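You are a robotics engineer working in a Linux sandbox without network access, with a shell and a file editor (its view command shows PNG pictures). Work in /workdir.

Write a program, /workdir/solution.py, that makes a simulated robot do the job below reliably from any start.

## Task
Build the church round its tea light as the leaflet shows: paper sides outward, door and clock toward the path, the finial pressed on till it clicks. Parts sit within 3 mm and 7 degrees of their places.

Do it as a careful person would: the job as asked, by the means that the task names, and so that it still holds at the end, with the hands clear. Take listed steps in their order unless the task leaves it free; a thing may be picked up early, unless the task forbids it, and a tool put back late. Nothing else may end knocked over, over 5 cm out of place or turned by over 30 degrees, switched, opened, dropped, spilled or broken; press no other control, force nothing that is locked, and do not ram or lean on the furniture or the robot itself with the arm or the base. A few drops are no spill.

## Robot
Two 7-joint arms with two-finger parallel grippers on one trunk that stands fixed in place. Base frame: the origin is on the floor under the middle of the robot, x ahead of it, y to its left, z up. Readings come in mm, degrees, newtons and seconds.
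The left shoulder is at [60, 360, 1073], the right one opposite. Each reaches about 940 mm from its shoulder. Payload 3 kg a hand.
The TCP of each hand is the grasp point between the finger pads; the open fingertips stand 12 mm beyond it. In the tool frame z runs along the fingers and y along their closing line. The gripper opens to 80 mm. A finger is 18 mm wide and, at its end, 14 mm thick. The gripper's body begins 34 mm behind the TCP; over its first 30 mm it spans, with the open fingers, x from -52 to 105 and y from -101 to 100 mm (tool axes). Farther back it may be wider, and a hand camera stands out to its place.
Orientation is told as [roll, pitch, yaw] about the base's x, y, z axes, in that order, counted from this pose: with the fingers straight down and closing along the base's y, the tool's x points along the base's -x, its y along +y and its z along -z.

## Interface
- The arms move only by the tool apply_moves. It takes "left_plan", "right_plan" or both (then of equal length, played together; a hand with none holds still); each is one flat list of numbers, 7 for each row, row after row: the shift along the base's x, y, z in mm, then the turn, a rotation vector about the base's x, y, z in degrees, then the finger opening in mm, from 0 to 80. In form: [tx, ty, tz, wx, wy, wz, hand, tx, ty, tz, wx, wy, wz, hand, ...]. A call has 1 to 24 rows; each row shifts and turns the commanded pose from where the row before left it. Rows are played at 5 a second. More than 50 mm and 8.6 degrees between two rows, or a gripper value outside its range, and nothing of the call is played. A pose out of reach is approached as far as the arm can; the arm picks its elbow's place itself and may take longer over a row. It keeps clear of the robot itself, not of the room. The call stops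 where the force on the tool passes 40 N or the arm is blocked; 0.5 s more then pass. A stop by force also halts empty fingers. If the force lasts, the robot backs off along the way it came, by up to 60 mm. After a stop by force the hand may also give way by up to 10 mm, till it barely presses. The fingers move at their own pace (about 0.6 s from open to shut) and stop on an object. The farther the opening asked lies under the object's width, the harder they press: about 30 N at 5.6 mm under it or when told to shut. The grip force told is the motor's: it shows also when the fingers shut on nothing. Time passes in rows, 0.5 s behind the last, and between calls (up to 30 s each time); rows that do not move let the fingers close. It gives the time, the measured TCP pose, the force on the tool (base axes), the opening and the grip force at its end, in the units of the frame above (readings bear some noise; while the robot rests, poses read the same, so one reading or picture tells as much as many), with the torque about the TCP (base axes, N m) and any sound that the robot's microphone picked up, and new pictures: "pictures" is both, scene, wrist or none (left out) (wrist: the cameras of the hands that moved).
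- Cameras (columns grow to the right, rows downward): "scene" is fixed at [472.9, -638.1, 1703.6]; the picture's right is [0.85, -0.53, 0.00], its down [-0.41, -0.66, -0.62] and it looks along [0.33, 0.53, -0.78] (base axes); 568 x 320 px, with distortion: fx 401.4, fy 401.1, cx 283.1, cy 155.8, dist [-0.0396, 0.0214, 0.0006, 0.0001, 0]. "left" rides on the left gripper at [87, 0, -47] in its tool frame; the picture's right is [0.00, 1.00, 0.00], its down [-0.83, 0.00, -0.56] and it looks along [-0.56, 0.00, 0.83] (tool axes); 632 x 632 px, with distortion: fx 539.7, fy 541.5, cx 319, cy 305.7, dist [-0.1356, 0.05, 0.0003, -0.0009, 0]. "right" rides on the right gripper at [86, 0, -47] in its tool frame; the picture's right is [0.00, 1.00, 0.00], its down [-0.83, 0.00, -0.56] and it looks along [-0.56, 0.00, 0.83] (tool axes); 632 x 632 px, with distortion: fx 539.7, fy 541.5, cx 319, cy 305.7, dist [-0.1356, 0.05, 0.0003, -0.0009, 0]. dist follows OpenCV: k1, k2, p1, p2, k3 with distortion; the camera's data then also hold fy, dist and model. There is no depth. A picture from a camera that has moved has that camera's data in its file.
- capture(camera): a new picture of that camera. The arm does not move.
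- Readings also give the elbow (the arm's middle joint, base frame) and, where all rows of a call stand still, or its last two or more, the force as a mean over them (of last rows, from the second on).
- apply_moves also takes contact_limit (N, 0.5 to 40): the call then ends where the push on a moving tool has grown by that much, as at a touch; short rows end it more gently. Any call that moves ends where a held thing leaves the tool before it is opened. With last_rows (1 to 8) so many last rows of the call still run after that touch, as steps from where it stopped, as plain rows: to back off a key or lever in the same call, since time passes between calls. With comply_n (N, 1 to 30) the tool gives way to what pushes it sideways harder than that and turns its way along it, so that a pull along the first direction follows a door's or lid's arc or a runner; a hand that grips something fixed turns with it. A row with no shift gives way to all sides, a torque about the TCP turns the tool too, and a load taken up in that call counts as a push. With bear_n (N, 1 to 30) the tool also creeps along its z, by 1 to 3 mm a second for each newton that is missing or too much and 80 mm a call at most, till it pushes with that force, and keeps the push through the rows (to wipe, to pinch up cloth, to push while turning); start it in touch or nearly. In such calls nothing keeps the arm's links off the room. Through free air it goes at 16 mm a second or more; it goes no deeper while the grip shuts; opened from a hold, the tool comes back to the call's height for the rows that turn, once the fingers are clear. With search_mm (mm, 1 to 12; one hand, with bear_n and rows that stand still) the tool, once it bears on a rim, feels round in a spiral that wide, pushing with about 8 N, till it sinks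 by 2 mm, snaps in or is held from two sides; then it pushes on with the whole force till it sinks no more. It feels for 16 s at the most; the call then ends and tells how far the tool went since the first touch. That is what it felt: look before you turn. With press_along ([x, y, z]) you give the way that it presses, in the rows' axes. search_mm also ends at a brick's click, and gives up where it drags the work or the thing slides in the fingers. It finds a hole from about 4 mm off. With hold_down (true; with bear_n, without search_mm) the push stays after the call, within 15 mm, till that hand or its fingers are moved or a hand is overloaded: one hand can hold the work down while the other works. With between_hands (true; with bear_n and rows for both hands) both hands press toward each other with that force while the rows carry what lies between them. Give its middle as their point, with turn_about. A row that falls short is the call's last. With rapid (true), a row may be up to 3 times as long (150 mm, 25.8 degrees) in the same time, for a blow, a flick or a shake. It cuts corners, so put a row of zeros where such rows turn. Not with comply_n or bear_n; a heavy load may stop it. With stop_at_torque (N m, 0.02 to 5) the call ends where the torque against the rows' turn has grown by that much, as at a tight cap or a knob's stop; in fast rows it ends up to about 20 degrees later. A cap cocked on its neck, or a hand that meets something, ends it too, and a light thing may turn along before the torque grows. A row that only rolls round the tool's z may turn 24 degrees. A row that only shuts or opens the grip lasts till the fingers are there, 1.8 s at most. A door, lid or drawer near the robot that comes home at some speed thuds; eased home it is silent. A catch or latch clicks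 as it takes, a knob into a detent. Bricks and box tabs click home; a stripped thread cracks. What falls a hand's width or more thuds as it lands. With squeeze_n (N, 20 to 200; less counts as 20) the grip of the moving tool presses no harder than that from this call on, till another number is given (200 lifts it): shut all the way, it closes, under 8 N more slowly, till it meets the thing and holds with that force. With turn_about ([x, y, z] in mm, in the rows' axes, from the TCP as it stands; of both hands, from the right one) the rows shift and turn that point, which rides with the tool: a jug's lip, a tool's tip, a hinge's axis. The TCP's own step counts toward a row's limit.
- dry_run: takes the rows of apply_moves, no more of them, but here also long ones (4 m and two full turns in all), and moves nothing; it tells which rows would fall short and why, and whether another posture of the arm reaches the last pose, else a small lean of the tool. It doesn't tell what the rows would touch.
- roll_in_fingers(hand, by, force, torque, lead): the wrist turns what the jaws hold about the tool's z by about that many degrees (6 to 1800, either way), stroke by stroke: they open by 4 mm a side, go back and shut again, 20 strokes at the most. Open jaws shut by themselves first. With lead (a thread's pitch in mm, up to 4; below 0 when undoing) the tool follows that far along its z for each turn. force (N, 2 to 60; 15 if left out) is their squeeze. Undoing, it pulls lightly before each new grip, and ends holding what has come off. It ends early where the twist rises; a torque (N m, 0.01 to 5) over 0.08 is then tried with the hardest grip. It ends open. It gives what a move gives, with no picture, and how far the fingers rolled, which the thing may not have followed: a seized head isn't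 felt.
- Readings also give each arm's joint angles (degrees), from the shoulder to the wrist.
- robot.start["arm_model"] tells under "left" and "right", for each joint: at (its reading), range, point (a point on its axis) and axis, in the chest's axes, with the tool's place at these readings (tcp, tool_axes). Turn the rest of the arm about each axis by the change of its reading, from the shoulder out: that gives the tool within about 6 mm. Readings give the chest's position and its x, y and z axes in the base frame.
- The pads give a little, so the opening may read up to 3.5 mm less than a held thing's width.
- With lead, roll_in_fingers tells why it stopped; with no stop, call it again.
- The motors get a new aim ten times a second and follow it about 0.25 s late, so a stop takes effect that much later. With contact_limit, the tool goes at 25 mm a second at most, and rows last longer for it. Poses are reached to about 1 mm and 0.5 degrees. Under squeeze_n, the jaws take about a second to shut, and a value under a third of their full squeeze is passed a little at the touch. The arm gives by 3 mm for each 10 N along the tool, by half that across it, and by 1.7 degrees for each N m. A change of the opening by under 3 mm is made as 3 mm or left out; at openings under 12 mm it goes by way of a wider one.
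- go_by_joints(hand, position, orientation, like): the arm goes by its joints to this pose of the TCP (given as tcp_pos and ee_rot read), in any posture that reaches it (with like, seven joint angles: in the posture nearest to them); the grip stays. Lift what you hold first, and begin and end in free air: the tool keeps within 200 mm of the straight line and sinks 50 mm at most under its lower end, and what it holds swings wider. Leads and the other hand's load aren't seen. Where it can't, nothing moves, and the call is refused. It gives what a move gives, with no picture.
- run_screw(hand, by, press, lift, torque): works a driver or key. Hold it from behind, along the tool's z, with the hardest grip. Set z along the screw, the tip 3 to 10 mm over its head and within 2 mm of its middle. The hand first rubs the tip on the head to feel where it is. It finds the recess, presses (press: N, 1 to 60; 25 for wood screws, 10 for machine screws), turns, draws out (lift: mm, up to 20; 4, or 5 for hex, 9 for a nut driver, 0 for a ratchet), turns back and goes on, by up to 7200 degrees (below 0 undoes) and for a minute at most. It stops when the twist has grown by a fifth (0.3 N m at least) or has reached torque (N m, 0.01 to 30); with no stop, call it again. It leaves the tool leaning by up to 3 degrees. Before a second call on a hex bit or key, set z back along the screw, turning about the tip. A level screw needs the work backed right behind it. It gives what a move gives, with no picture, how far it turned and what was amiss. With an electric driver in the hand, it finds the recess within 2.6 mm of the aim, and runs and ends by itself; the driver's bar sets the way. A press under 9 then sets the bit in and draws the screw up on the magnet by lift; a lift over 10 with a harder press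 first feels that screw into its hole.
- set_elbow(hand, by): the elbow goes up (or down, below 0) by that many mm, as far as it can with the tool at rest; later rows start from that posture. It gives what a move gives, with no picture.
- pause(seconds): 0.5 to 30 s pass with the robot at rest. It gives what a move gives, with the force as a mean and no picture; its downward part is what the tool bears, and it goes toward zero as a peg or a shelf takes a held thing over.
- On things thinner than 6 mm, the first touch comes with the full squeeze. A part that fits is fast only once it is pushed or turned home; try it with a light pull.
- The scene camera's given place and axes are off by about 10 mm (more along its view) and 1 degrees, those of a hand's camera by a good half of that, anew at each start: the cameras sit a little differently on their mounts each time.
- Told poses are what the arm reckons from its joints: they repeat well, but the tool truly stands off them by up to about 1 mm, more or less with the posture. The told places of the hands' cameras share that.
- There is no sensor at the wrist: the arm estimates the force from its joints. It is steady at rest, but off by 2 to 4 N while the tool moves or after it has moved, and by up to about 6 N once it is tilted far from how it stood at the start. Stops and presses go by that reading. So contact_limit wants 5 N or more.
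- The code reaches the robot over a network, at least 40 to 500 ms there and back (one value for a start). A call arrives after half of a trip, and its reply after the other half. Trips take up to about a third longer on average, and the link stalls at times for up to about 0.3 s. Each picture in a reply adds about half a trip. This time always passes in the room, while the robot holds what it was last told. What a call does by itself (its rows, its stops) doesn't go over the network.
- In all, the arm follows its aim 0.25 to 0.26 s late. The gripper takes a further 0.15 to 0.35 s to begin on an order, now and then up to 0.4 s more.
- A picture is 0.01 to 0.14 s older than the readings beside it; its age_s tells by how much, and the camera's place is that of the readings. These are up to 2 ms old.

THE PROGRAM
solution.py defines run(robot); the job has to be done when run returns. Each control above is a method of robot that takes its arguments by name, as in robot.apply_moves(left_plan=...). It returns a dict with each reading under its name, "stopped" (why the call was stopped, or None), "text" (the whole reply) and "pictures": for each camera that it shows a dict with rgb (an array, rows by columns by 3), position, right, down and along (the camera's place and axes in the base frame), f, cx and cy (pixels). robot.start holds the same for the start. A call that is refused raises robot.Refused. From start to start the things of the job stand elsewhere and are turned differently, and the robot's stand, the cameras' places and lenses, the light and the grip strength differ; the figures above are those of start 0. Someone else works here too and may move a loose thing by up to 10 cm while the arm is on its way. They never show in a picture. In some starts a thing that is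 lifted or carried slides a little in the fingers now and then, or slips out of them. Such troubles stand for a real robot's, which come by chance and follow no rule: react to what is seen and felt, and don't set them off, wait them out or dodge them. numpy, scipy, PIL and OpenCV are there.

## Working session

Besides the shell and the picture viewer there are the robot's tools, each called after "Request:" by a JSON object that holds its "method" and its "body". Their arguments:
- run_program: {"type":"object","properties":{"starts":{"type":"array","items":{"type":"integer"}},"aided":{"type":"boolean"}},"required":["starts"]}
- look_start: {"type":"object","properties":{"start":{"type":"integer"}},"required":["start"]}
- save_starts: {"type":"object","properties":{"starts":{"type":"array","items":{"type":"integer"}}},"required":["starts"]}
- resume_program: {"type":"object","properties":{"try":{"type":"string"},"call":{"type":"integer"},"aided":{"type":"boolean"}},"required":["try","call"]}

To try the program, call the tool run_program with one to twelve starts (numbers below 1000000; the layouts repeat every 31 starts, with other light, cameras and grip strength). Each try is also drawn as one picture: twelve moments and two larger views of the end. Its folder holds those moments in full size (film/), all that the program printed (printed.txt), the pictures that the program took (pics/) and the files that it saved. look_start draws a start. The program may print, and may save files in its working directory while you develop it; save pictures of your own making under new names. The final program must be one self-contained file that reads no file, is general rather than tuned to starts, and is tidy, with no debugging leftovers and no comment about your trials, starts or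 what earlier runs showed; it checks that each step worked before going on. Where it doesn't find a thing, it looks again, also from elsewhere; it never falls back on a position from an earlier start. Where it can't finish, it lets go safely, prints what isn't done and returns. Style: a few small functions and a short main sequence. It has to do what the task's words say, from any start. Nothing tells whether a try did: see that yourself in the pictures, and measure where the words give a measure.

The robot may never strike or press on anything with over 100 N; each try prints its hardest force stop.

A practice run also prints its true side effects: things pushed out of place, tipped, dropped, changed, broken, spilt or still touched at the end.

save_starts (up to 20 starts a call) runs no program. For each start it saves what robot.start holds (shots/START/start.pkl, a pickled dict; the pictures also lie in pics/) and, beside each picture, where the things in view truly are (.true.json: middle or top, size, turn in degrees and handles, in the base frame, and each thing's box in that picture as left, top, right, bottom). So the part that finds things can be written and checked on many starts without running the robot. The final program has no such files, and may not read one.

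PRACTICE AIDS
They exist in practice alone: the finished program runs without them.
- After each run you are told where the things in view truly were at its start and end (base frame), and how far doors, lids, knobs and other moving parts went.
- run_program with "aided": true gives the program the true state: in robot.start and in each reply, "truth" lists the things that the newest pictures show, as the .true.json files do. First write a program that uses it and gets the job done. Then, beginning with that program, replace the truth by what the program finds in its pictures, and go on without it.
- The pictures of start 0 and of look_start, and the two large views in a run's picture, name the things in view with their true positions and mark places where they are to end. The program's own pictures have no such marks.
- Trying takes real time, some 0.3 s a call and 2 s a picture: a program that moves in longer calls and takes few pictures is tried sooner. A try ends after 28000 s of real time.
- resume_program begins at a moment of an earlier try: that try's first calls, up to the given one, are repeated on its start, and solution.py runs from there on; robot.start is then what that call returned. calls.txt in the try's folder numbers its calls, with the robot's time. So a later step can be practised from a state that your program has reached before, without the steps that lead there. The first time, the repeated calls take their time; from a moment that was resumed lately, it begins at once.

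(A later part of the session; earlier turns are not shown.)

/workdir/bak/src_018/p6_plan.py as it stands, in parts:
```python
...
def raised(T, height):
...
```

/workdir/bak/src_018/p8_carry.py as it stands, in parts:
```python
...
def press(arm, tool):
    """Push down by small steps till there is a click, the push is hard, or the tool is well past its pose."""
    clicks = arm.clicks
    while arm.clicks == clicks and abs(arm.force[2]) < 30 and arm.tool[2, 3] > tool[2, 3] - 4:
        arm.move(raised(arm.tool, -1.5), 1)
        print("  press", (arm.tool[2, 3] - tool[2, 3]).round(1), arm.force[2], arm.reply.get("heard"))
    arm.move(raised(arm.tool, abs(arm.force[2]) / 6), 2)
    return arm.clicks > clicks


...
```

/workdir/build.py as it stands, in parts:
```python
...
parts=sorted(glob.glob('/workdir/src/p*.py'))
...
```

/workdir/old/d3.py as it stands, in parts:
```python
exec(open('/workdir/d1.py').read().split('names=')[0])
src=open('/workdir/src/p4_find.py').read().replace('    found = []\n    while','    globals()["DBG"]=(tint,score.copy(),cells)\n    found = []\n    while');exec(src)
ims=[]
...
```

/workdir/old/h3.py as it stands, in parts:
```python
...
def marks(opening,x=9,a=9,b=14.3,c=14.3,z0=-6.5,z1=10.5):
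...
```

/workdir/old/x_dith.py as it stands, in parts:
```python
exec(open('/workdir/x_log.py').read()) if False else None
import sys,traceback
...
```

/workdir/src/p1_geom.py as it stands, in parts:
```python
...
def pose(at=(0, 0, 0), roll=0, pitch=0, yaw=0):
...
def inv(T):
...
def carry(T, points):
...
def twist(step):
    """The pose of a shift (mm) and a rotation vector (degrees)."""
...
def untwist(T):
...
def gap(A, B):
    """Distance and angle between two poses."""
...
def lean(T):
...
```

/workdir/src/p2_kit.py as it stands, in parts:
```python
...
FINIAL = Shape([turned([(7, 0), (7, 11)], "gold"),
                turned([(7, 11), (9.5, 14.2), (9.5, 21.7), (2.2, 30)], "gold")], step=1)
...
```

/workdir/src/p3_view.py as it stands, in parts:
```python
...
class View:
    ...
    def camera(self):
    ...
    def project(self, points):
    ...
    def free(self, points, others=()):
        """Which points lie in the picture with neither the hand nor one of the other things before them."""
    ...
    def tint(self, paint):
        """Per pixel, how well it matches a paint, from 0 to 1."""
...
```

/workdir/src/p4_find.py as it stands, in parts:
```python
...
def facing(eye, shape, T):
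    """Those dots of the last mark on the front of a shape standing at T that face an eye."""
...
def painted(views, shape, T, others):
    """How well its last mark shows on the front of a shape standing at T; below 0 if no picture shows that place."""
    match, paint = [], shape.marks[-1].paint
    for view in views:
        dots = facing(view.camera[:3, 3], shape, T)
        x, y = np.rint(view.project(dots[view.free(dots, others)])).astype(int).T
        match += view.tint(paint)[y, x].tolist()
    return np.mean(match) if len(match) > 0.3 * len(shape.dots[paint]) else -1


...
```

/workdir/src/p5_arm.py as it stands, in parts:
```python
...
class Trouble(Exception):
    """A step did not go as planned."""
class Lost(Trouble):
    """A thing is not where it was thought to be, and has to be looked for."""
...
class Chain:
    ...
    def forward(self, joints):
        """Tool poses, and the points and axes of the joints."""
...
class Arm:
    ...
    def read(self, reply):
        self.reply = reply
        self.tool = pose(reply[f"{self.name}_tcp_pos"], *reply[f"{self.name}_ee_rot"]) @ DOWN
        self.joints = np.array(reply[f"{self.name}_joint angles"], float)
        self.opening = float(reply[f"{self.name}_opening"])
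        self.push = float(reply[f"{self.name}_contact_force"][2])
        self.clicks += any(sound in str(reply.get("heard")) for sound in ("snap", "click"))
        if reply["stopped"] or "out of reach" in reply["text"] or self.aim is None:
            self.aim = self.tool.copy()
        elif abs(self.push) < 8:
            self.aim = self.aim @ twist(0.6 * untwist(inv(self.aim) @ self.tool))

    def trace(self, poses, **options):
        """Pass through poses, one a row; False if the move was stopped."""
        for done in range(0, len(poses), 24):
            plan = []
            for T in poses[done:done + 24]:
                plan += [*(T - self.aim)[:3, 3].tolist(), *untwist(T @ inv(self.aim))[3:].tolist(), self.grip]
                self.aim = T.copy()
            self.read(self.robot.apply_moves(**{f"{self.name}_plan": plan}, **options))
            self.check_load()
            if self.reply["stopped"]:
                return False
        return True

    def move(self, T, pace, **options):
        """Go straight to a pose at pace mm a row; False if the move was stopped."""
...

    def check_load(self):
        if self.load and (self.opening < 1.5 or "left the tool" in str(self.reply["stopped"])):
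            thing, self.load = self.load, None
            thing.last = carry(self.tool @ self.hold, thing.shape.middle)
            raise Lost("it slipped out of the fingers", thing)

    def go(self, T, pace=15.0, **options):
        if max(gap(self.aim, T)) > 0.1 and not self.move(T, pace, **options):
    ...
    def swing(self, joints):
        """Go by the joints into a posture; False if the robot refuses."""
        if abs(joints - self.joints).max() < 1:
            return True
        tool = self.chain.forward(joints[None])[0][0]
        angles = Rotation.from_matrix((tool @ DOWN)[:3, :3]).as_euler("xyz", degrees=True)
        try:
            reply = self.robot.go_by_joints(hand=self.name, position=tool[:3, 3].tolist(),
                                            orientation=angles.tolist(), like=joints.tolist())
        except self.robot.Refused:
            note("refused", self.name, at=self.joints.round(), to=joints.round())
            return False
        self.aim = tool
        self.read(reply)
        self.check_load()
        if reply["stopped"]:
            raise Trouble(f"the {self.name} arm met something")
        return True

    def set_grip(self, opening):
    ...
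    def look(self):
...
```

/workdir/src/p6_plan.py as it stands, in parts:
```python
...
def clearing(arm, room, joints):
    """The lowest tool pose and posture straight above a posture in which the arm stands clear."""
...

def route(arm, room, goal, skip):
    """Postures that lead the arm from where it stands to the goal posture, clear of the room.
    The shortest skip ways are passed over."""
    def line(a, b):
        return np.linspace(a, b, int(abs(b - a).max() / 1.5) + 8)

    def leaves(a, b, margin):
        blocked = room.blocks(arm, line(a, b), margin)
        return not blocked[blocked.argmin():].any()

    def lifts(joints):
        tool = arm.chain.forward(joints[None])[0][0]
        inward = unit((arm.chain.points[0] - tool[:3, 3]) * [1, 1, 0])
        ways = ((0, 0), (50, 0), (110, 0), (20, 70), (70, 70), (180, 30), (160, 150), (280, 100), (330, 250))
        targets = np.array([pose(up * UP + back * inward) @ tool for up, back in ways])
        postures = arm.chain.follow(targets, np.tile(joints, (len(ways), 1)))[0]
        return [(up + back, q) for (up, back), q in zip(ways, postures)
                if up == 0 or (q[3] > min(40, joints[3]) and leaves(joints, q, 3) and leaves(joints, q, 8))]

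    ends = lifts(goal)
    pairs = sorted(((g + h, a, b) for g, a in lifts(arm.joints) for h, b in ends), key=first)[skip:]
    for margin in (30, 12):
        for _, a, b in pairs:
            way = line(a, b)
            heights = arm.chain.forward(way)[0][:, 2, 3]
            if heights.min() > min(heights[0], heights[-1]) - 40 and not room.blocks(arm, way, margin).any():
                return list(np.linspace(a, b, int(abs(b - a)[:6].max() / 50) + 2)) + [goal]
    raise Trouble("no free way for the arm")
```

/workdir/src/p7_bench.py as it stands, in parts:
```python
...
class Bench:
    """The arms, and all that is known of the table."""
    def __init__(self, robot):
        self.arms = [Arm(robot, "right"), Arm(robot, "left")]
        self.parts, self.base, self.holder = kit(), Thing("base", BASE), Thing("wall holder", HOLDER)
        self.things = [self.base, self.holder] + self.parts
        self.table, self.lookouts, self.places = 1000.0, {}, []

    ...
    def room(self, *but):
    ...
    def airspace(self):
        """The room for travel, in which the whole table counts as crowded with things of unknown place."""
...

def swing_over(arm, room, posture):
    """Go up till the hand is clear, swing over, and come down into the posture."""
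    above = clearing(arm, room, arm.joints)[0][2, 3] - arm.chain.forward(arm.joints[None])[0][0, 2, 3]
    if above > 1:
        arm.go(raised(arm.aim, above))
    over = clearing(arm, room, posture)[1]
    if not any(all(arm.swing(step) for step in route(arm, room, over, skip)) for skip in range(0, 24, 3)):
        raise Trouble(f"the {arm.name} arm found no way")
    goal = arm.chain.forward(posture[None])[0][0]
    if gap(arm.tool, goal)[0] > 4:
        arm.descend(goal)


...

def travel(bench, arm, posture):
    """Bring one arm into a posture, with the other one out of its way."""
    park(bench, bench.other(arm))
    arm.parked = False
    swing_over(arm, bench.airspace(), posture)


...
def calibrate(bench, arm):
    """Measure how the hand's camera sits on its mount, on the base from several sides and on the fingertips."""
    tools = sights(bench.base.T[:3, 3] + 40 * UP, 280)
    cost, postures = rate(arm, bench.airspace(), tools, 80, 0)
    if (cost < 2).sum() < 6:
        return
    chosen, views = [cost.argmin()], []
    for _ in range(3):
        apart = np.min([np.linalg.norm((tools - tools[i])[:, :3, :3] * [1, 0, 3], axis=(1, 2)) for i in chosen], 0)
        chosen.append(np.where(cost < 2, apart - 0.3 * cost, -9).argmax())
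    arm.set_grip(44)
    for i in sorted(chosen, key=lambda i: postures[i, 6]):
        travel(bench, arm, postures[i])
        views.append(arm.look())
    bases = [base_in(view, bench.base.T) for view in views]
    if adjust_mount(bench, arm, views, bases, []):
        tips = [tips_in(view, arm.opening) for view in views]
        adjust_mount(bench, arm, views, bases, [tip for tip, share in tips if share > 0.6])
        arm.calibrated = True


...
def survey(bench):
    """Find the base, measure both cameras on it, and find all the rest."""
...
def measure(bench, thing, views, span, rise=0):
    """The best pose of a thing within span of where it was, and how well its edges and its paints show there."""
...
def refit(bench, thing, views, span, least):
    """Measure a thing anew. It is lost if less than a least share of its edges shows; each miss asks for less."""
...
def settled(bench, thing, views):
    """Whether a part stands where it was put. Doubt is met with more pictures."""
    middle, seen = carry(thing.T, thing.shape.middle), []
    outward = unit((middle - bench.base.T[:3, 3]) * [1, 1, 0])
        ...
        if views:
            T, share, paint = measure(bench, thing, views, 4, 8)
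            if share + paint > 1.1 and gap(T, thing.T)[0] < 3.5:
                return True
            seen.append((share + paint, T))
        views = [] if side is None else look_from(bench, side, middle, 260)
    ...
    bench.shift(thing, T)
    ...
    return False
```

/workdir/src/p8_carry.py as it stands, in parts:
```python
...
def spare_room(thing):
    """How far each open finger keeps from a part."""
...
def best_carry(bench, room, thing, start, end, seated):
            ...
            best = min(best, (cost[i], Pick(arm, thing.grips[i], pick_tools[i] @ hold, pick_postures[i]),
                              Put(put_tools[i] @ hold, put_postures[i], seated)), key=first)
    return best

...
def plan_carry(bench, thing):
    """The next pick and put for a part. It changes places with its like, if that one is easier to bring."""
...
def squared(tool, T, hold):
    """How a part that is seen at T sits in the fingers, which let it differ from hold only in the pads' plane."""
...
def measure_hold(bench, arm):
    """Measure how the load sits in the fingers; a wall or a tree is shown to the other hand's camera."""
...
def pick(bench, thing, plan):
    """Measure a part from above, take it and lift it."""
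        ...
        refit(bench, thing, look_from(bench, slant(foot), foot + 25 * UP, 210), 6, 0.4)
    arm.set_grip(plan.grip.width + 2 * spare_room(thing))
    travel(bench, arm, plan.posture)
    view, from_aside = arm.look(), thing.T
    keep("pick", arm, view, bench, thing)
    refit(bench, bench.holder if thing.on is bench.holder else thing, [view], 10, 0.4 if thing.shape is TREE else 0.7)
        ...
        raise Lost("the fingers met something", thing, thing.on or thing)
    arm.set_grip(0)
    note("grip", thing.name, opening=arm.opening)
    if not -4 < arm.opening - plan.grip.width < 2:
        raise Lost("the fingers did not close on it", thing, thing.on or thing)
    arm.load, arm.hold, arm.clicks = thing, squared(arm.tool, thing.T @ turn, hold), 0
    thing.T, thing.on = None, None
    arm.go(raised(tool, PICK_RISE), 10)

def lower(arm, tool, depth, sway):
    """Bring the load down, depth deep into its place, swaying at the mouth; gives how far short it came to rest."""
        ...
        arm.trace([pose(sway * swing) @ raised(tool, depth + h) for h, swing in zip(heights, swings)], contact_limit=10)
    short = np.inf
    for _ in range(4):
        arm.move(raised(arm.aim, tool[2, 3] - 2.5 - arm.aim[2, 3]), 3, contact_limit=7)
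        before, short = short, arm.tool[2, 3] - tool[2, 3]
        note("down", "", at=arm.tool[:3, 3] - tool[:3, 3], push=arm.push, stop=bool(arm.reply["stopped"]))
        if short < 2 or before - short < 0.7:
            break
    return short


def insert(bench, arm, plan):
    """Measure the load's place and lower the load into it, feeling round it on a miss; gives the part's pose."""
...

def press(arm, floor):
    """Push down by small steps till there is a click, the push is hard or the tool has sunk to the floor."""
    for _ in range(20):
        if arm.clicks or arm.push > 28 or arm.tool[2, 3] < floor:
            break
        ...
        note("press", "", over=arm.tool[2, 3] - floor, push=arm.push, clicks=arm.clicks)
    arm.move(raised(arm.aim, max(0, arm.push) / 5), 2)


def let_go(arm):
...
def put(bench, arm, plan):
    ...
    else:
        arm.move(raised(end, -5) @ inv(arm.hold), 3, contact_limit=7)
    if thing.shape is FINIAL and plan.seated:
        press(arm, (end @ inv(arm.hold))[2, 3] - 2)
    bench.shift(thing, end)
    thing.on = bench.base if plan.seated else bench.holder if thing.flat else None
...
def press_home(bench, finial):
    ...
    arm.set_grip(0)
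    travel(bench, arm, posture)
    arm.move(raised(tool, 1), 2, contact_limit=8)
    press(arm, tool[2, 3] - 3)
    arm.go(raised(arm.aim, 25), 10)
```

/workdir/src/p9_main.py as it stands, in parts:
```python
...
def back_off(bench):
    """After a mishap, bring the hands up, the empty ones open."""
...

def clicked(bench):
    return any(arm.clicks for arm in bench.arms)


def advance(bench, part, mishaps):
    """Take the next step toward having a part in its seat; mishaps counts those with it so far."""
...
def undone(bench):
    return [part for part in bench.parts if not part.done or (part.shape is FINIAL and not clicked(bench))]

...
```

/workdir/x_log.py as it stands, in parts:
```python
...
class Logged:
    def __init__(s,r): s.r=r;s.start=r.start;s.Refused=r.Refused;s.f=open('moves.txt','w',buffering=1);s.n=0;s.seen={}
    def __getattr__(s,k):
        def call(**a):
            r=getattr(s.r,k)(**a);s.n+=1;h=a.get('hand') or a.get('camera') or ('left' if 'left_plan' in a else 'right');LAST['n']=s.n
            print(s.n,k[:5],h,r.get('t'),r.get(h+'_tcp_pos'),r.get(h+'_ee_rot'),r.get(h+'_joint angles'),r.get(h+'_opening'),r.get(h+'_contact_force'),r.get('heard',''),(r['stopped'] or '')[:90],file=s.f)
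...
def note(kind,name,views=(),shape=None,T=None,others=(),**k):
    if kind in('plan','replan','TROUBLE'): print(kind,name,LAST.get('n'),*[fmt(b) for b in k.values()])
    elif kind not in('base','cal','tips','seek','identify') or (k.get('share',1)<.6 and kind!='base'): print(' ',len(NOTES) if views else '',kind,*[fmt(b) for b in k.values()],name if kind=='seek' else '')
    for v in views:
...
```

```bash
cd /workdir && python3 - <<'E'
def sub(f,a,b,n=1):
    s=open(f).read(); assert s.count(a)>=1,(f,a); s=s.replace(a,b) if n==0 else s.replace(a,b,n); open(f,'w').write(s)
# swings: short steps, with rows as the second way
sub('src/p5_arm.py','''        """Go by the joints into a posture; False if the robot refuses."""
        if abs(joints - self.joints).max() < 1:
            return True
''','''        """Go by the joints into a posture or, if the robot refuses that, by rows along the same way."""
        far = abs(joints - self.joints).max()
        if far < 1:
            return
''')
sub('src/p5_arm.py','''            reply = self.robot.go_by_joints(hand=self.name, position=tool[:3, 3].tolist(),
                                            orientation=angles.tolist(), like=joints.tolist())
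        except self.robot.Refused:
            note("refused", self.name, at=self.joints.round(), to=joints.round())
            return False
        self.aim = tool
        self.read(reply)
        self.check_load()
        if reply["stopped"]:
            raise Trouble(f"the {self.name} arm met something")
        return True
''','''            reply = self.robot.go_by_joints(hand=self.name, position=tool[:3, 3].tolist(),
                                            orientation=angles.tolist(), like=joints.tolist())
            self.aim = tool
            self.read(reply)
        except self.robot.Refused:
            note("refused", self.name, at=self.joints.round(), to=joints.round())
            self.trace(self.chain.forward(np.linspace(self.joints, joints, int(far / 1.5) + 3)[1:])[0])
        if self.reply["stopped"]:
            raise Trouble(f"the {self.name} arm met something")
''')
sub('src/p5_arm.py','''            self.aim = self.aim @ twist(0.6 * untwist(inv(self.aim) @ self.tool))
''','''            self.aim = self.aim @ twist(0.6 * untwist(inv(self.aim) @ self.tool))
        if self.load and (self.opening < 1.5 or "left the tool" in str(reply["stopped"])):
            thing, self.load = self.load, None
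            thing.last = carry(self.tool @ self.hold, thing.shape.middle)
            raise Lost("it slipped out of the fingers", thing)
''')
sub('src/p5_arm.py','''    def check_load(self):
        if self.load and (self.opening < 1.5 or "left the tool" in str(self.reply["stopped"])):
            thing, self.load = self.load, None
            thing.last = carry(self.tool @ self.hold, thing.shape.middle)
            raise Lost("it slipped out of the fingers", thing)

''','')
sub('src/p5_arm.py','''            self.check_load()
''','')
sub('src/p6_plan.py','''def route(arm, room, goal, skip):
    """Postures that lead the arm from where it stands to the goal posture, clear of the room.
    The shortest skip ways are passed over."""''','''def route(arm, room, goal):
    """Postures that lead the arm from where it stands to the goal posture, clear of the room."""''')
sub('src/p6_plan.py','key=first)[skip:]','key=first)')
sub('src/p6_plan.py','int(abs(b - a)[:6].max() / 50) + 2','int(abs(b - a).max() / 60) + 2')
f='src/p7_bench.py'
sub(f,'''def swing_over(arm, room, posture):
    """Go up till the hand is clear, swing over, and come down into the posture."""''','''def swing_over(arm, room, posture, opening=None):
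    """Go up till the hand is clear, set the fingers, swing over, and come down into the posture."""''')
sub(f,'''    over = clearing(arm, room, posture)[1]
    if not any(all(arm.swing(step) for step in route(arm, room, over, skip)) for skip in range(0, 24, 3)):
        raise Trouble(f"the {arm.name} arm found no way")
''','''    if opening is not None:
        arm.set_grip(opening)
    for step in route(arm, room, clearing(arm, room, posture)[1]):
        arm.swing(step)
''')
sub(f,'def travel(bench, arm, posture):','def travel(bench, arm, posture, opening=None):')
sub(f,'''    arm.parked = False
    swing_over(arm, bench.airspace(), posture)''','''    arm.parked = False
    swing_over(arm, bench.airspace(), posture, opening)''')
sub(f,'''    arm.set_grip(44)
    for i in sorted(chosen, key=lambda i: postures[i, 6]):
        travel(bench, arm, postures[i])''','''    for i in sorted(chosen, key=lambda i: postures[i, 6]):
        travel(bench, arm, postures[i], None if views else 44)''')
sub(f,'''    travel(bench, arm, posture)
    return [arm.look()]''','''    travel(bench, arm, posture, None if arm.load else 80)
    return [arm.look()]''')
sub(f,'''            T, share, paint = measure(bench, thing, views, 4, 8)
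            if share + paint > 1.1 and gap(T, thing.T)[0] < 3.5:
                return True
            seen.append((share + paint, T))''','''            for span in (0, 4):
                T, share, paint = measure(bench, thing, views, span, 2 * span)
                if share + paint > 1.1 and gap(T, thing.T)[0] < 3.5:
                    return True
                seen.append((share + paint, T))''')
f='src/p8_carry.py'
sub(f,'''    arm.set_grip(plan.grip.width + 2 * spare_room(thing))
    travel(bench, arm, plan.posture)''','''    travel(bench, arm, plan.posture, plan.grip.width + 2 * spare_room(thing))''')
sub(f,'''    arm.set_grip(0)
    travel(bench, arm, posture)''','''    travel(bench, arm, posture, 0)''')
sub(f,'''    arm.load, arm.hold, arm.clicks = thing, squared(arm.tool, thing.T @ turn, hold), 0
''','''    arm.load, arm.hold = thing, squared(arm.tool, thing.T @ turn, hold)
''')
sub(f,'''    travel(bench, arm, plan.posture)
    if plan.seated or thing.flat:''','''    travel(bench, arm, plan.posture)
    clicks = arm.clicks
    if plan.seated or thing.flat:''')
sub(f,'''        arm.move(raised(end, -5) @ inv(arm.hold), 3, contact_limit=7)
    if thing.shape is FINIAL and plan.seated:
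        press(arm, (end @ inv(arm.hold))[2, 3] - 2)
''','''        push_down(arm, (end @ inv(arm.hold))[2, 3] - 2)
    if thing.shape is FINIAL and plan.seated:
        bench.clicked = press(arm, (end @ inv(arm.hold))[2, 3] - 2, clicks)
''')
sub(f,'''def press(arm, floor):
    """Push down by small steps till there is a click, the push is hard or the tool has sunk to the floor."""
    for _ in range(20):
        if arm.clicks or arm.push''','''def press(arm, floor, clicks):
    """Push down by small steps till the push is hard, the tool has sunk to the floor, or, which gives True,
    more than so many clicks have been heard."""
    for _ in range(24):
        if arm.clicks > clicks or arm.push''')
sub(f,'''    arm.move(raised(arm.aim, max(0, arm.push) / 5), 2)
''','''    arm.move(raised(arm.aim, max(0, arm.push) / 5), 2)
    return arm.clicks > clicks
''')
sub(f,'''    arm.move(raised(tool, 1), 2, contact_limit=8)
    press(arm, tool[2, 3] - 3)
''','''    clicks = arm.clicks
    arm.move(raised(tool, 1), 2, contact_limit=8)
    bench.clicked = press(arm, tool[2, 3] - 3, clicks)
''')
sub(f,'''    short = np.inf
    for _ in range(4):
        arm.move(raised(arm.aim, tool[2, 3] - 2.5 - arm.aim[2, 3]), 3, contact_limit=7)
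        before, short = short, arm.tool[2, 3] - tool[2, 3]
        note("down", "", at=arm.tool[:3, 3] - tool[:3, 3], push=arm.push, stop=bool(arm.reply["stopped"]))
        if short < 2 or before - short < 0.7:
            break
    return short
''','''    return push_down(arm, tool[2, 3])
''')
sub(f,'''def lower(arm, tool, depth, sway):''','''def push_down(arm, level):
    """Go down gently till the tool is at a level or gets no farther; gives how far short it came to rest."""
    short = np.inf
    for _ in range(4):
        arm.move(raised(arm.aim, level - 2.5 - arm.aim[2, 3]), 3, contact_limit=7)
        before, short = short, arm.tool[2, 3] - level
        note("down", "", short=short, push=arm.push, stop=bool(arm.reply["stopped"]))
        if short < 2 or before - short < 0.7:
            break
    return short


def lower(arm, tool, depth, sway):''')
sub('src/p7_bench.py','self.table, self.lookouts, self.places = 1000.0, {}, []','self.table, self.lookouts, self.places, self.clicked = 1000.0, {}, [], False')
f='src/p9_main.py'
sub(f,'''def clicked(bench):
    return any(arm.clicks for arm in bench.arms)


''','')
sub(f,'not clicked(bench)','not bench.clicked')
sub('src/p4_find.py','''    match, paint = [], shape.marks[-1].paint
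    for view in views:
        dots = facing(view.camera[:3, 3], shape, T)
        x, y = np.rint(view.project(dots[view.free(dots, others)])).astype(int).T
        match += view.tint(paint)[y, x].tolist()
    return np.mean(match) if len(match) > 0.3 * len(shape.dots[paint]) else -1''','''    scores, paint = [], shape.marks[-1].paint
    for view in views:
        dots = facing(view.camera[:3, 3], shape, T)
        x, y = np.rint(view.project(dots[view.free(dots, others)])).astype(int).T
        if len(x) > 0.25 * len(shape.dots[paint]):
            scores.append(view.tint(paint)[y, x].mean())
    note("painted", "", scores=scores)
    return np.percentile(scores, 75) if scores else -1''')
s=open('x_log.py').read()
s=s.replace("s.n=0;s.seen={}\n","s.n=0;s.seen={};s.t=open('tape.pkl','wb');pickle.dump(dict(r.start),s.t)\n")
s=s.replace("            r=getattr(s.r,k)(**a);s.n+=1;","            try: r=getattr(s.r,k)(**a)\n            except s.Refused: pickle.dump((k,None),s.t);raise\n            pickle.dump((k,dict(r)),s.t);s.t.flush();s.n+=1;")
s=s.replace("('base','cal','tips','seek','identify')","('base','cal','tips','seek','identify','painted')")
open('x_log.py','w').write(s)
E
cat > x_ins.py <<'E'
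import sys,traceback
sys.stdout=open('log.txt','w',buffering=1)
np.set_printoptions(precision=1,suppress=True,linewidth=200)
def note(*a,**k): pass
keep=note
def approach(arm,poses):
    for T in poses: arm.go(T,5)
def S0(arm,E):
    approach(arm,[raised(E,62+h)@inv(arm.hold) for h in(9,5,3)])
def sw(arm,E,ax,ay,n,py=8,ph=np.pi/2):
    S0(arm,E);h=np.linspace(1.5,-2.5,n);i=np.arange(n);f=np.clip(h+2.5,0,1)
    arm.trace([E@pose((ax*g*np.sin(k*np.pi/4),ay*g*np.sin(2*np.pi*k/py+ph),62+z))@inv(arm.hold) for k,z,g in zip(i,h,f)],contact_limit=10)
def tilt(arm,E,s,over,ay):
    # s: side of the leading corner
    def at(x,y,z,a): return E@pose((s*(48+x),y,62.2+z),pitch=s*a)@pose((-s*48,0,0))@inv(arm.hold)
    approach(arm,[at(-1.8,0,h,4) for h in(9,4,2)])
    P=[at(-1.8,ay*np.sin(k*np.pi/3),z,4) for k,z in enumerate(np.linspace(1.5,-4,13))]
    P+=[at(x,0,-4,4) for x in np.linspace(-1.8,.65+over,5)]+[at(.65+over,0,-4,4)]*2
    if not arm.trace(P,contact_limit=10): return
    P=[at(.65+over,ay*np.sin(k*np.pi/3)*(k<12),-4,a) for k,a in enumerate(np.linspace(3.6,0,16))]
    arm.trace(P,contact_limit=10)
ST={'straight':S0,'sw24':lambda a,E:sw(a,E,1.5,0,24),'ell48':lambda a,E:sw(a,E,1.6,.8,48),'tiltN':lambda a,E:tilt(a,E,NEAR[0],.3,0),'tiltF':lambda a,E:tilt(a,E,-NEAR[0],.3,0),'tiltFs':lambda a,E:tilt(a,E,-NEAR[0],.3,.7)}
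NEAR=[1]
def job(robot):
    bench=Bench(robot);survey(bench)
    for p in bench.parts[:WHICH]: p.done=True
    thing=bench.parts[WHICH];a,u=plan_carry(bench,thing);arm=a.arm
    print(thing.name,arm.name,'tilt',round(180-lean(a.grip.pose)),u.seated)
    pick(bench,thing,a);travel(bench,arm,u.posture);insert(bench,arm,u)
    nominal=inv(a.grip.pose);NEAR[0]=1 if a.grip.pose[0,3]>=0 else -1;place=inv(bench.base.T)@u.end
    def reset():
        arm.load=None;arm.set_grip(14);arm.go(raised(arm.aim,65),10);refit(bench,bench.base,[arm.look()],6,.3)
        E=bench.base.T@place;arm.go(raised(E,6)@inv(nominal),10);arm.go(E@inv(nominal),3);arm.set_grip(0);arm.load=thing
        arm.hold=squared(arm.tool,E,nominal)
        arm.go(raised(E,77)@inv(arm.hold),10);refit(bench,bench.base,[arm.look()],4,.3)
    def trial(name,x,y):
        E=bench.base.T@place;ST[name](arm,E@pose((x,y,0)));z=(E@inv(arm.hold))[2,3];st=[round(arm.tool[2,3]-z)] if arm.reply['stopped'] else []
        for _ in range(3):
            if arm.move(raised(arm.aim,z+30-arm.aim[2,3]),3,contact_limit=7): break
            st.append(round(arm.tool[2,3]-z))
        ok=arm.tool[2,3]-z<45
        if ok: push_down(arm,z)
        else: arm.go(raised(E,77)@inv(arm.hold),5)
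        return ok,st
    for x,y in OFFS:
        out=f'({x},{y})'
        for name in ST:
            reset();ok,st=trial(name,x,y);out+=f' {name}:{"ok" if ok else "FAIL"}{st or ""}'
            if not ok:
                for k in range(6):
                    try:
                        measure_hold(bench,arm) if k else None;travel(bench,arm,u.posture);refit(bench,bench.base,[arm.look()],6,.3)
                        if trial('tiltFs' if k%2 else 'ell48',0,0)[0]: break
                    except Trouble: back_off(bench)
                else: print(out,'stuck');return
                out+=f'r{k}'
        print(out)
WHICH=1
OFFS=[(0,0),(1.3,0),(-1.3,0),(0,.9),(0,-.9),(2,0),(-2,0),(1,.7),(-1,-.7),(0,1.4),(0,-1.4)]
def run(robot):
    try: job(robot)
    except Exception: print('CRASH',traceback.format_exc()[-700:])
E
python3 build.py x_ins.py
```

```text
1702 lines
```

Request:
{"method": "run_program", "body": {"starts": [64,67]}}

```text
start 64: the program ran to its end; ended at 2347 s after 1163 calls; force stops 0; side effects: church side l is still touched; picture: runs/022_start64/film.png
truly, at the start (base frame, mm): church base middle [652.0, -32.0, 951.0], turned -90.0 degrees; battery tea light middle [707.0, -376.0, 928.0], turned 99.0 degrees; window wall middle [593.0, 177.0, 949.0], turned -93.0 degrees; window wall middle [635.0, 175.0, 949.0], turned -93.0 degrees; red door gable middle [677.0, 173.0, 975.0], turned -93.0 degrees; blue window gable middle [719.0, 171.0, 975.0], turned -93.0 degrees; church roof middle [748.0, -209.0, 955.0], turned -71.0 degrees; clock block middle [559.0, -210.0, 929.0], turned -61.0 degrees; belfry middle [575.0, -285.0, 934.0], turned 117.0 degrees; spire middle [660.0, -320.0, 941.0], turned 104.0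 degrees; snowy tree middle [796.0, 113.0, 957.0], turned -48.0 degrees; snowy tree middle [755.0, 278.0, 957.0], turned -147.0 degrees; finial middle [816.0, -359.0, 919.0], turned -12.0 degrees; wall holder middle [656.0, 174.0, 919.0], turned -93.0 degrees; house ornament middle [552.0, 354.0, 919.0], turned -40.0 degrees
truly, at the end (base frame, mm): church base middle [654.0, -23.0, 951.0], turned -90.0 degrees; battery tea light middle [707.0, -376.0, 928.0], turned 99.0 degrees; window wall middle [658.0, -72.0, 978.0], turned 178.0 degrees; window wall middle [635.0, 175.0, 949.0], turned -93.0 degrees; red door gable middle [677.0, 173.0, 975.0], turned -93.0 degrees; blue window gable middle [719.0, 171.0, 975.0], turned -93.0 degrees; church roof middle [748.0, -209.0, 955.0], turned -71.0 degrees; clock block middle [559.0, -210.0, 929.0], turned -61.0 degrees; belfry middle [575.0, -285.0, 934.0], turned 117.0 degrees; spire middle [660.0, -320.0, 941.0], turned 104.0 degrees; snowy tree middle [796.0, 113.0, 957.0], turned -48.0 degrees; snowy tree middle [755.0, 278.0, 957.0], turned -147.0 degrees; finial middle [816.0, -359.0, 919.0], turned -12.0 degrees; wall holder middle [656.0, 174.0, 919.0], turned -93.0 degrees; leaflet middle [1027.0, -30.0, 1043.0], turned -82.0 degrees; house ornament middle [552.0, 354.0, 919.0], turned -40.0 degrees
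truly, parts that move: red mailer front wall turns from 90 (shut) to 0 (open) degrees: 0 at the start, 0 to 0 on the way, 0 at the end; red mailer right inner wall turns from 90 (shut) to 0 (open) degrees: 0 at the start, 0 to 0 on the way, 0 at the end; red mailer right front ear turns from 90 (shut) to 0 (open) degrees: -0 at the start, -0 to -0 on the way, -0 at the end

start 67: the program ran to its end; ended at 1512 s after 787 calls; force stops 0; side effects: church side l is still touched; picture: runs/022_start67/film.png
truly, at the start (base frame, mm): church base middle [652.0, -32.0, 951.0], turned -90.0 degrees; battery tea light middle [561.0, -189.0, 928.0], turned 66.0 degrees; window wall middle [592.0, 180.0, 949.0], turned -83.0 degrees; window wall middle [633.0, 185.0, 949.0], turned -83.0 degrees; red door gable middle [675.0, 190.0, 975.0], turned -83.0 degrees; blue window gable middle [717.0, 195.0, 975.0], turned -83.0 degrees; church roof middle [780.0, -270.0, 955.0], turned 27.0 degrees; clock block middle [611.0, -252.0, 929.0], turned -55.0 degrees; belfry middle [663.0, -340.0, 934.0], turned 85.0 degrees; spire middle [870.0, -414.0, 941.0], turned 7.0 degrees; snowy tree middle [835.0, 270.0, 957.0], turned -42.0 degrees; snowy tree middle [754.0, 313.0, 957.0], turned 164.0 degrees; finial middle [728.0, -411.0, 919.0], turned 50.0 degrees; red mailer middle [387.0, 620.0, 911.0], turned -45.0 degrees; red mailer right outer wall middle [480.0, 526.0, 911.0], turned to -0.0 degrees (shut 90.0, open 0.0); red mailer right front ear middle [410.0, 475.0, 911.0], turned to -0.0 degrees (shut 90.0, open 0.0)
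truly, at the end (base frame, mm): church base middle [670.0, -44.0, 951.0], turned -85.0 degrees; battery tea light middle [561.0, -189.0, 928.0], turned 66.0 degrees; window wall middle [674.0, -91.0, 1041.0], turned 4.0 degrees; window wall middle [633.0, 185.0, 949.0], turned -83.0 degrees; red door gable middle [675.0, 190.0, 975.0], turned -83.0 degrees; blue window gable middle [717.0, 195.0, 975.0], turned -83.0 degrees; church roof middle [780.0, -270.0, 955.0], turned 27.0 degrees; clock block middle [611.0, -252.0, 929.0], turned -55.0 degrees; belfry middle [663.0, -340.0, 934.0], turned 85.0 degrees; spire middle [870.0, -414.0, 941.0], turned 7.0 degrees; snowy tree middle [835.0, 270.0, 957.0], turned -42.0 degrees; snowy tree middle [754.0, 313.0, 957.0], turned 164.0 degrees; finial middle [728.0, -411.0, 919.0], turned 50.0 degrees; leaflet middle [954.0, -9.0, 1043.0], turned -76.0 degrees; wall holder middle [654.0, 187.0, 919.0], turned -83.0 degrees
truly, parts that move: red mailer right outer wall turns from 90 (shut) to 0 (open) degrees: -0 at the start, -0 to -0 on the way, -0 at the end; red mailer right front ear turns from 90 (shut) to 0 (open) degrees: -0 at the start, -0 to -0 on the way, -0 at the end; red mailer front wall turns from 90 (shut) to 0 (open) degrees: 0 at the start, 0 to 0 on the way, 0 at the end; red mailer right inner wall turns from 90 (shut) to 0 (open) degrees: 0 at the start, 0 to 0 on the way, 0 at the end
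```

```bash
cd /workdir; ls; cat x_ins.py; cat runs/022_*/log.txt
```

```text
bak
build.py
dev.py
kp.py
lg.sh
mont.py
my
nv.py
old
pics
runs
shots
solution.py
src
start0
t1.py
t2.py
x_ins.py
x_log.py
import sys,traceback
sys.stdout=open('log.txt','w',buffering=1)
np.set_printoptions(precision=1,suppress=True,linewidth=200)
def note(*a,**k): pass
keep=note
def approach(arm,poses):
    for T in poses: arm.go(T,5)
def S0(arm,E):
    approach(arm,[raised(E,62+h)@inv(arm.hold) for h in(9,5,3)])
def sw(arm,E,ax,ay,n,py=8,ph=np.pi/2):
    S0(arm,E);h=np.linspace(1.5,-2.5,n);i=np.arange(n);f=np.clip(h+2.5,0,1)
    arm.trace([E@pose((ax*g*np.sin(k*np.pi/4),ay*g*np.sin(2*np.pi*k/py+ph),62+z))@inv(arm.hold) for k,z,g in zip(i,h,f)],contact_limit=10)
def tilt(arm,E,s,over,ay):
    # s: side of the leading corner
    def at(x,y,z,a): return E@pose((s*(48+x),y,62.2+z),pitch=s*a)@pose((-s*48,0,0))@inv(arm.hold)
    approach(arm,[at(-1.8,0,h,4) for h in(9,4,2)])
    P=[at(-1.8,ay*np.sin(k*np.pi/3),z,4) for k,z in enumerate(np.linspace(1.5,-4,13))]
    P+=[at(x,0,-4,4) for x in np.linspace(-1.8,.65+over,5)]+[at(.65+over,0,-4,4)]*2
    if not arm.trace(P,contact_limit=10): return
    P=[at(.65+over,ay*np.sin(k*np.pi/3)*(k<12),-4,a) for k,a in enumerate(np.linspace(3.6,0,16))]
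    arm.trace(P,contact_limit=10)
ST={'straight':S0,'sw24':lambda a,E:sw(a,E,1.5,0,24),'ell48':lambda a,E:sw(a,E,1.6,.8,48),'tiltN':lambda a,E:tilt(a,E,NEAR[0],.3,0),'tiltF':lambda a,E:tilt(a,E,-NEAR[0],.3,0),'tiltFs':lambda a,E:tilt(a,E,-NEAR[0],.3,.7)}
NEAR=[1]
def job(robot):
    bench=Bench(robot);survey(bench)
    for p in bench.parts[:WHICH]: p.done=True
    thing=bench.parts[WHICH];a,u=plan_carry(bench,thing);arm=a.arm
    print(thing.name,arm.name,'tilt',round(180-lean(a.grip.pose)),u.seated)
    pick(bench,thing,a);travel(bench,arm,u.posture);insert(bench,arm,u)
    nominal=inv(a.grip.pose);NEAR[0]=1 if a.grip.pose[0,3]>=0 else -1;place=inv(bench.base.T)@u.end
    def reset():
        arm.load=None;arm.set_grip(14);arm.go(raised(arm.aim,65),10);refit(bench,bench.base,[arm.look()],6,.3)
        E=bench.base.T@place;arm.go(raised(E,6)@inv(nominal),10);arm.go(E@inv(nominal),3);arm.set_grip(0);arm.load=thing
        arm.hold=squared(arm.tool,E,nominal)
        arm.go(raised(E,77)@inv(arm.hold),10);refit(bench,bench.base,[arm.look()],4,.3)
    def trial(name,x,y):
        E=bench.base.T@place;ST[name](arm,E@pose((x,y,0)));z=(E@inv(arm.hold))[2,3];st=[round(arm.tool[2,3]-z)] if arm.reply['stopped'] else []
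        for _ in range(3):
            if arm.move(raised(arm.aim,z+30-arm.aim[2,3]),3,contact_limit=7): break
            st.append(round(arm.tool[2,3]-z))
        ok=arm.tool[2,3]-z<45
        if ok: push_down(arm,z)
        else: arm.go(raised(E,77)@inv(arm.hold),5)
        return ok,st
    for x,y in OFFS:
        out=f'({x},{y})'
        for name in ST:
            reset();ok,st=trial(name,x,y);out+=f' {name}:{"ok" if ok else "FAIL"}{st or ""}'
            if not ok:
                for k in range(6):
                    try:
                        measure_hold(bench,arm) if k else None;travel(bench,arm,u.posture);refit(bench,bench.base,[arm.look()],6,.3)
                        if trial('tiltFs' if k%2 else 'ell48',0,0)[0]: break
                    except Trouble: back_off(bench)
                else: print(out,'stuck');return
                out+=f'r{k}'
        print(out)
WHICH=1
OFFS=[(0,0),(1.3,0),(-1.3,0),(0,.9),(0,-.9),(2,0),(-2,0),(1,.7),(-1,-.7),(0,1.4),(0,-1.4)]
def run(robot):
    try: job(robot)
    except Exception: print('CRASH',traceback.format_exc()[-700:])
first window wall left tilt 30 True
(0,0) straight:ok sw24:ok ell48:ok tiltN:ok tiltF:ok tiltFs:ok
(1.3,0) straight:FAIL[59, 58, 57]r1 sw24:FAIL[58, 58, 57]r1 ell48:FAIL[58, 57, 56]r0 tiltN:ok tiltF:ok tiltFs:ok
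(-1.3,0) straight:ok sw24:ok ell48:ok tiltN:ok tiltF:ok tiltFs:ok
(0,0.9) straight:ok sw24:ok ell48:ok tiltN:ok tiltF:ok tiltFs:ok
(0,-0.9) straight:ok sw24:ok ell48:ok tiltN:ok tiltF:ok tiltFs:ok
(2,0) straight:ok sw24:ok ell48:ok tiltN:ok tiltF:ok tiltFs:ok
(-2,0) straight:ok sw24:ok ell48:ok tiltN:ok tiltF:ok tiltFs:ok
(1,0.7) straight:ok sw24:ok ell48:ok tiltN:ok tiltF:ok tiltFs:ok
(-1,-0.7) straight:ok sw24:ok ell48:ok tiltN:ok tiltF:ok tiltFs:ok
(0,1.4) straight:ok sw24:ok ell48:ok tiltN:ok tiltF:ok tiltFs:ok
(0,-1.4) straight:ok sw24:ok ell48:ok tiltN:ok tiltF:ok tiltFs:ok
first window wall left tilt 40 True
(0,0) straight:ok sw24:ok ell48:ok tiltN:ok tiltF:ok tiltFs:ok
(1.3,0) straight:ok[58] sw24:ok[59, 59] ell48:ok[59] tiltN:ok tiltF:ok tiltFs:ok
(-1.3,0) straight:ok sw24:ok ell48:ok[59] tiltN:ok tiltF:ok tiltFs:ok
(0,0.9) straight:ok sw24:ok ell48:ok tiltN:ok tiltF:ok tiltFs:ok
(0,-0.9) straight:FAIL[61, 62, 62]r0 sw24:ok ell48:ok tiltN:ok tiltF:ok tiltFs:ok
(2,0) straight:FAIL[59, 58, 58]r0 sw24:FAIL[58, 58, 57]r0 ell48:ok[58] tiltN:FAIL[58, 59, 58]r0 tiltF:FAIL[59, 59, 58] stuck
```

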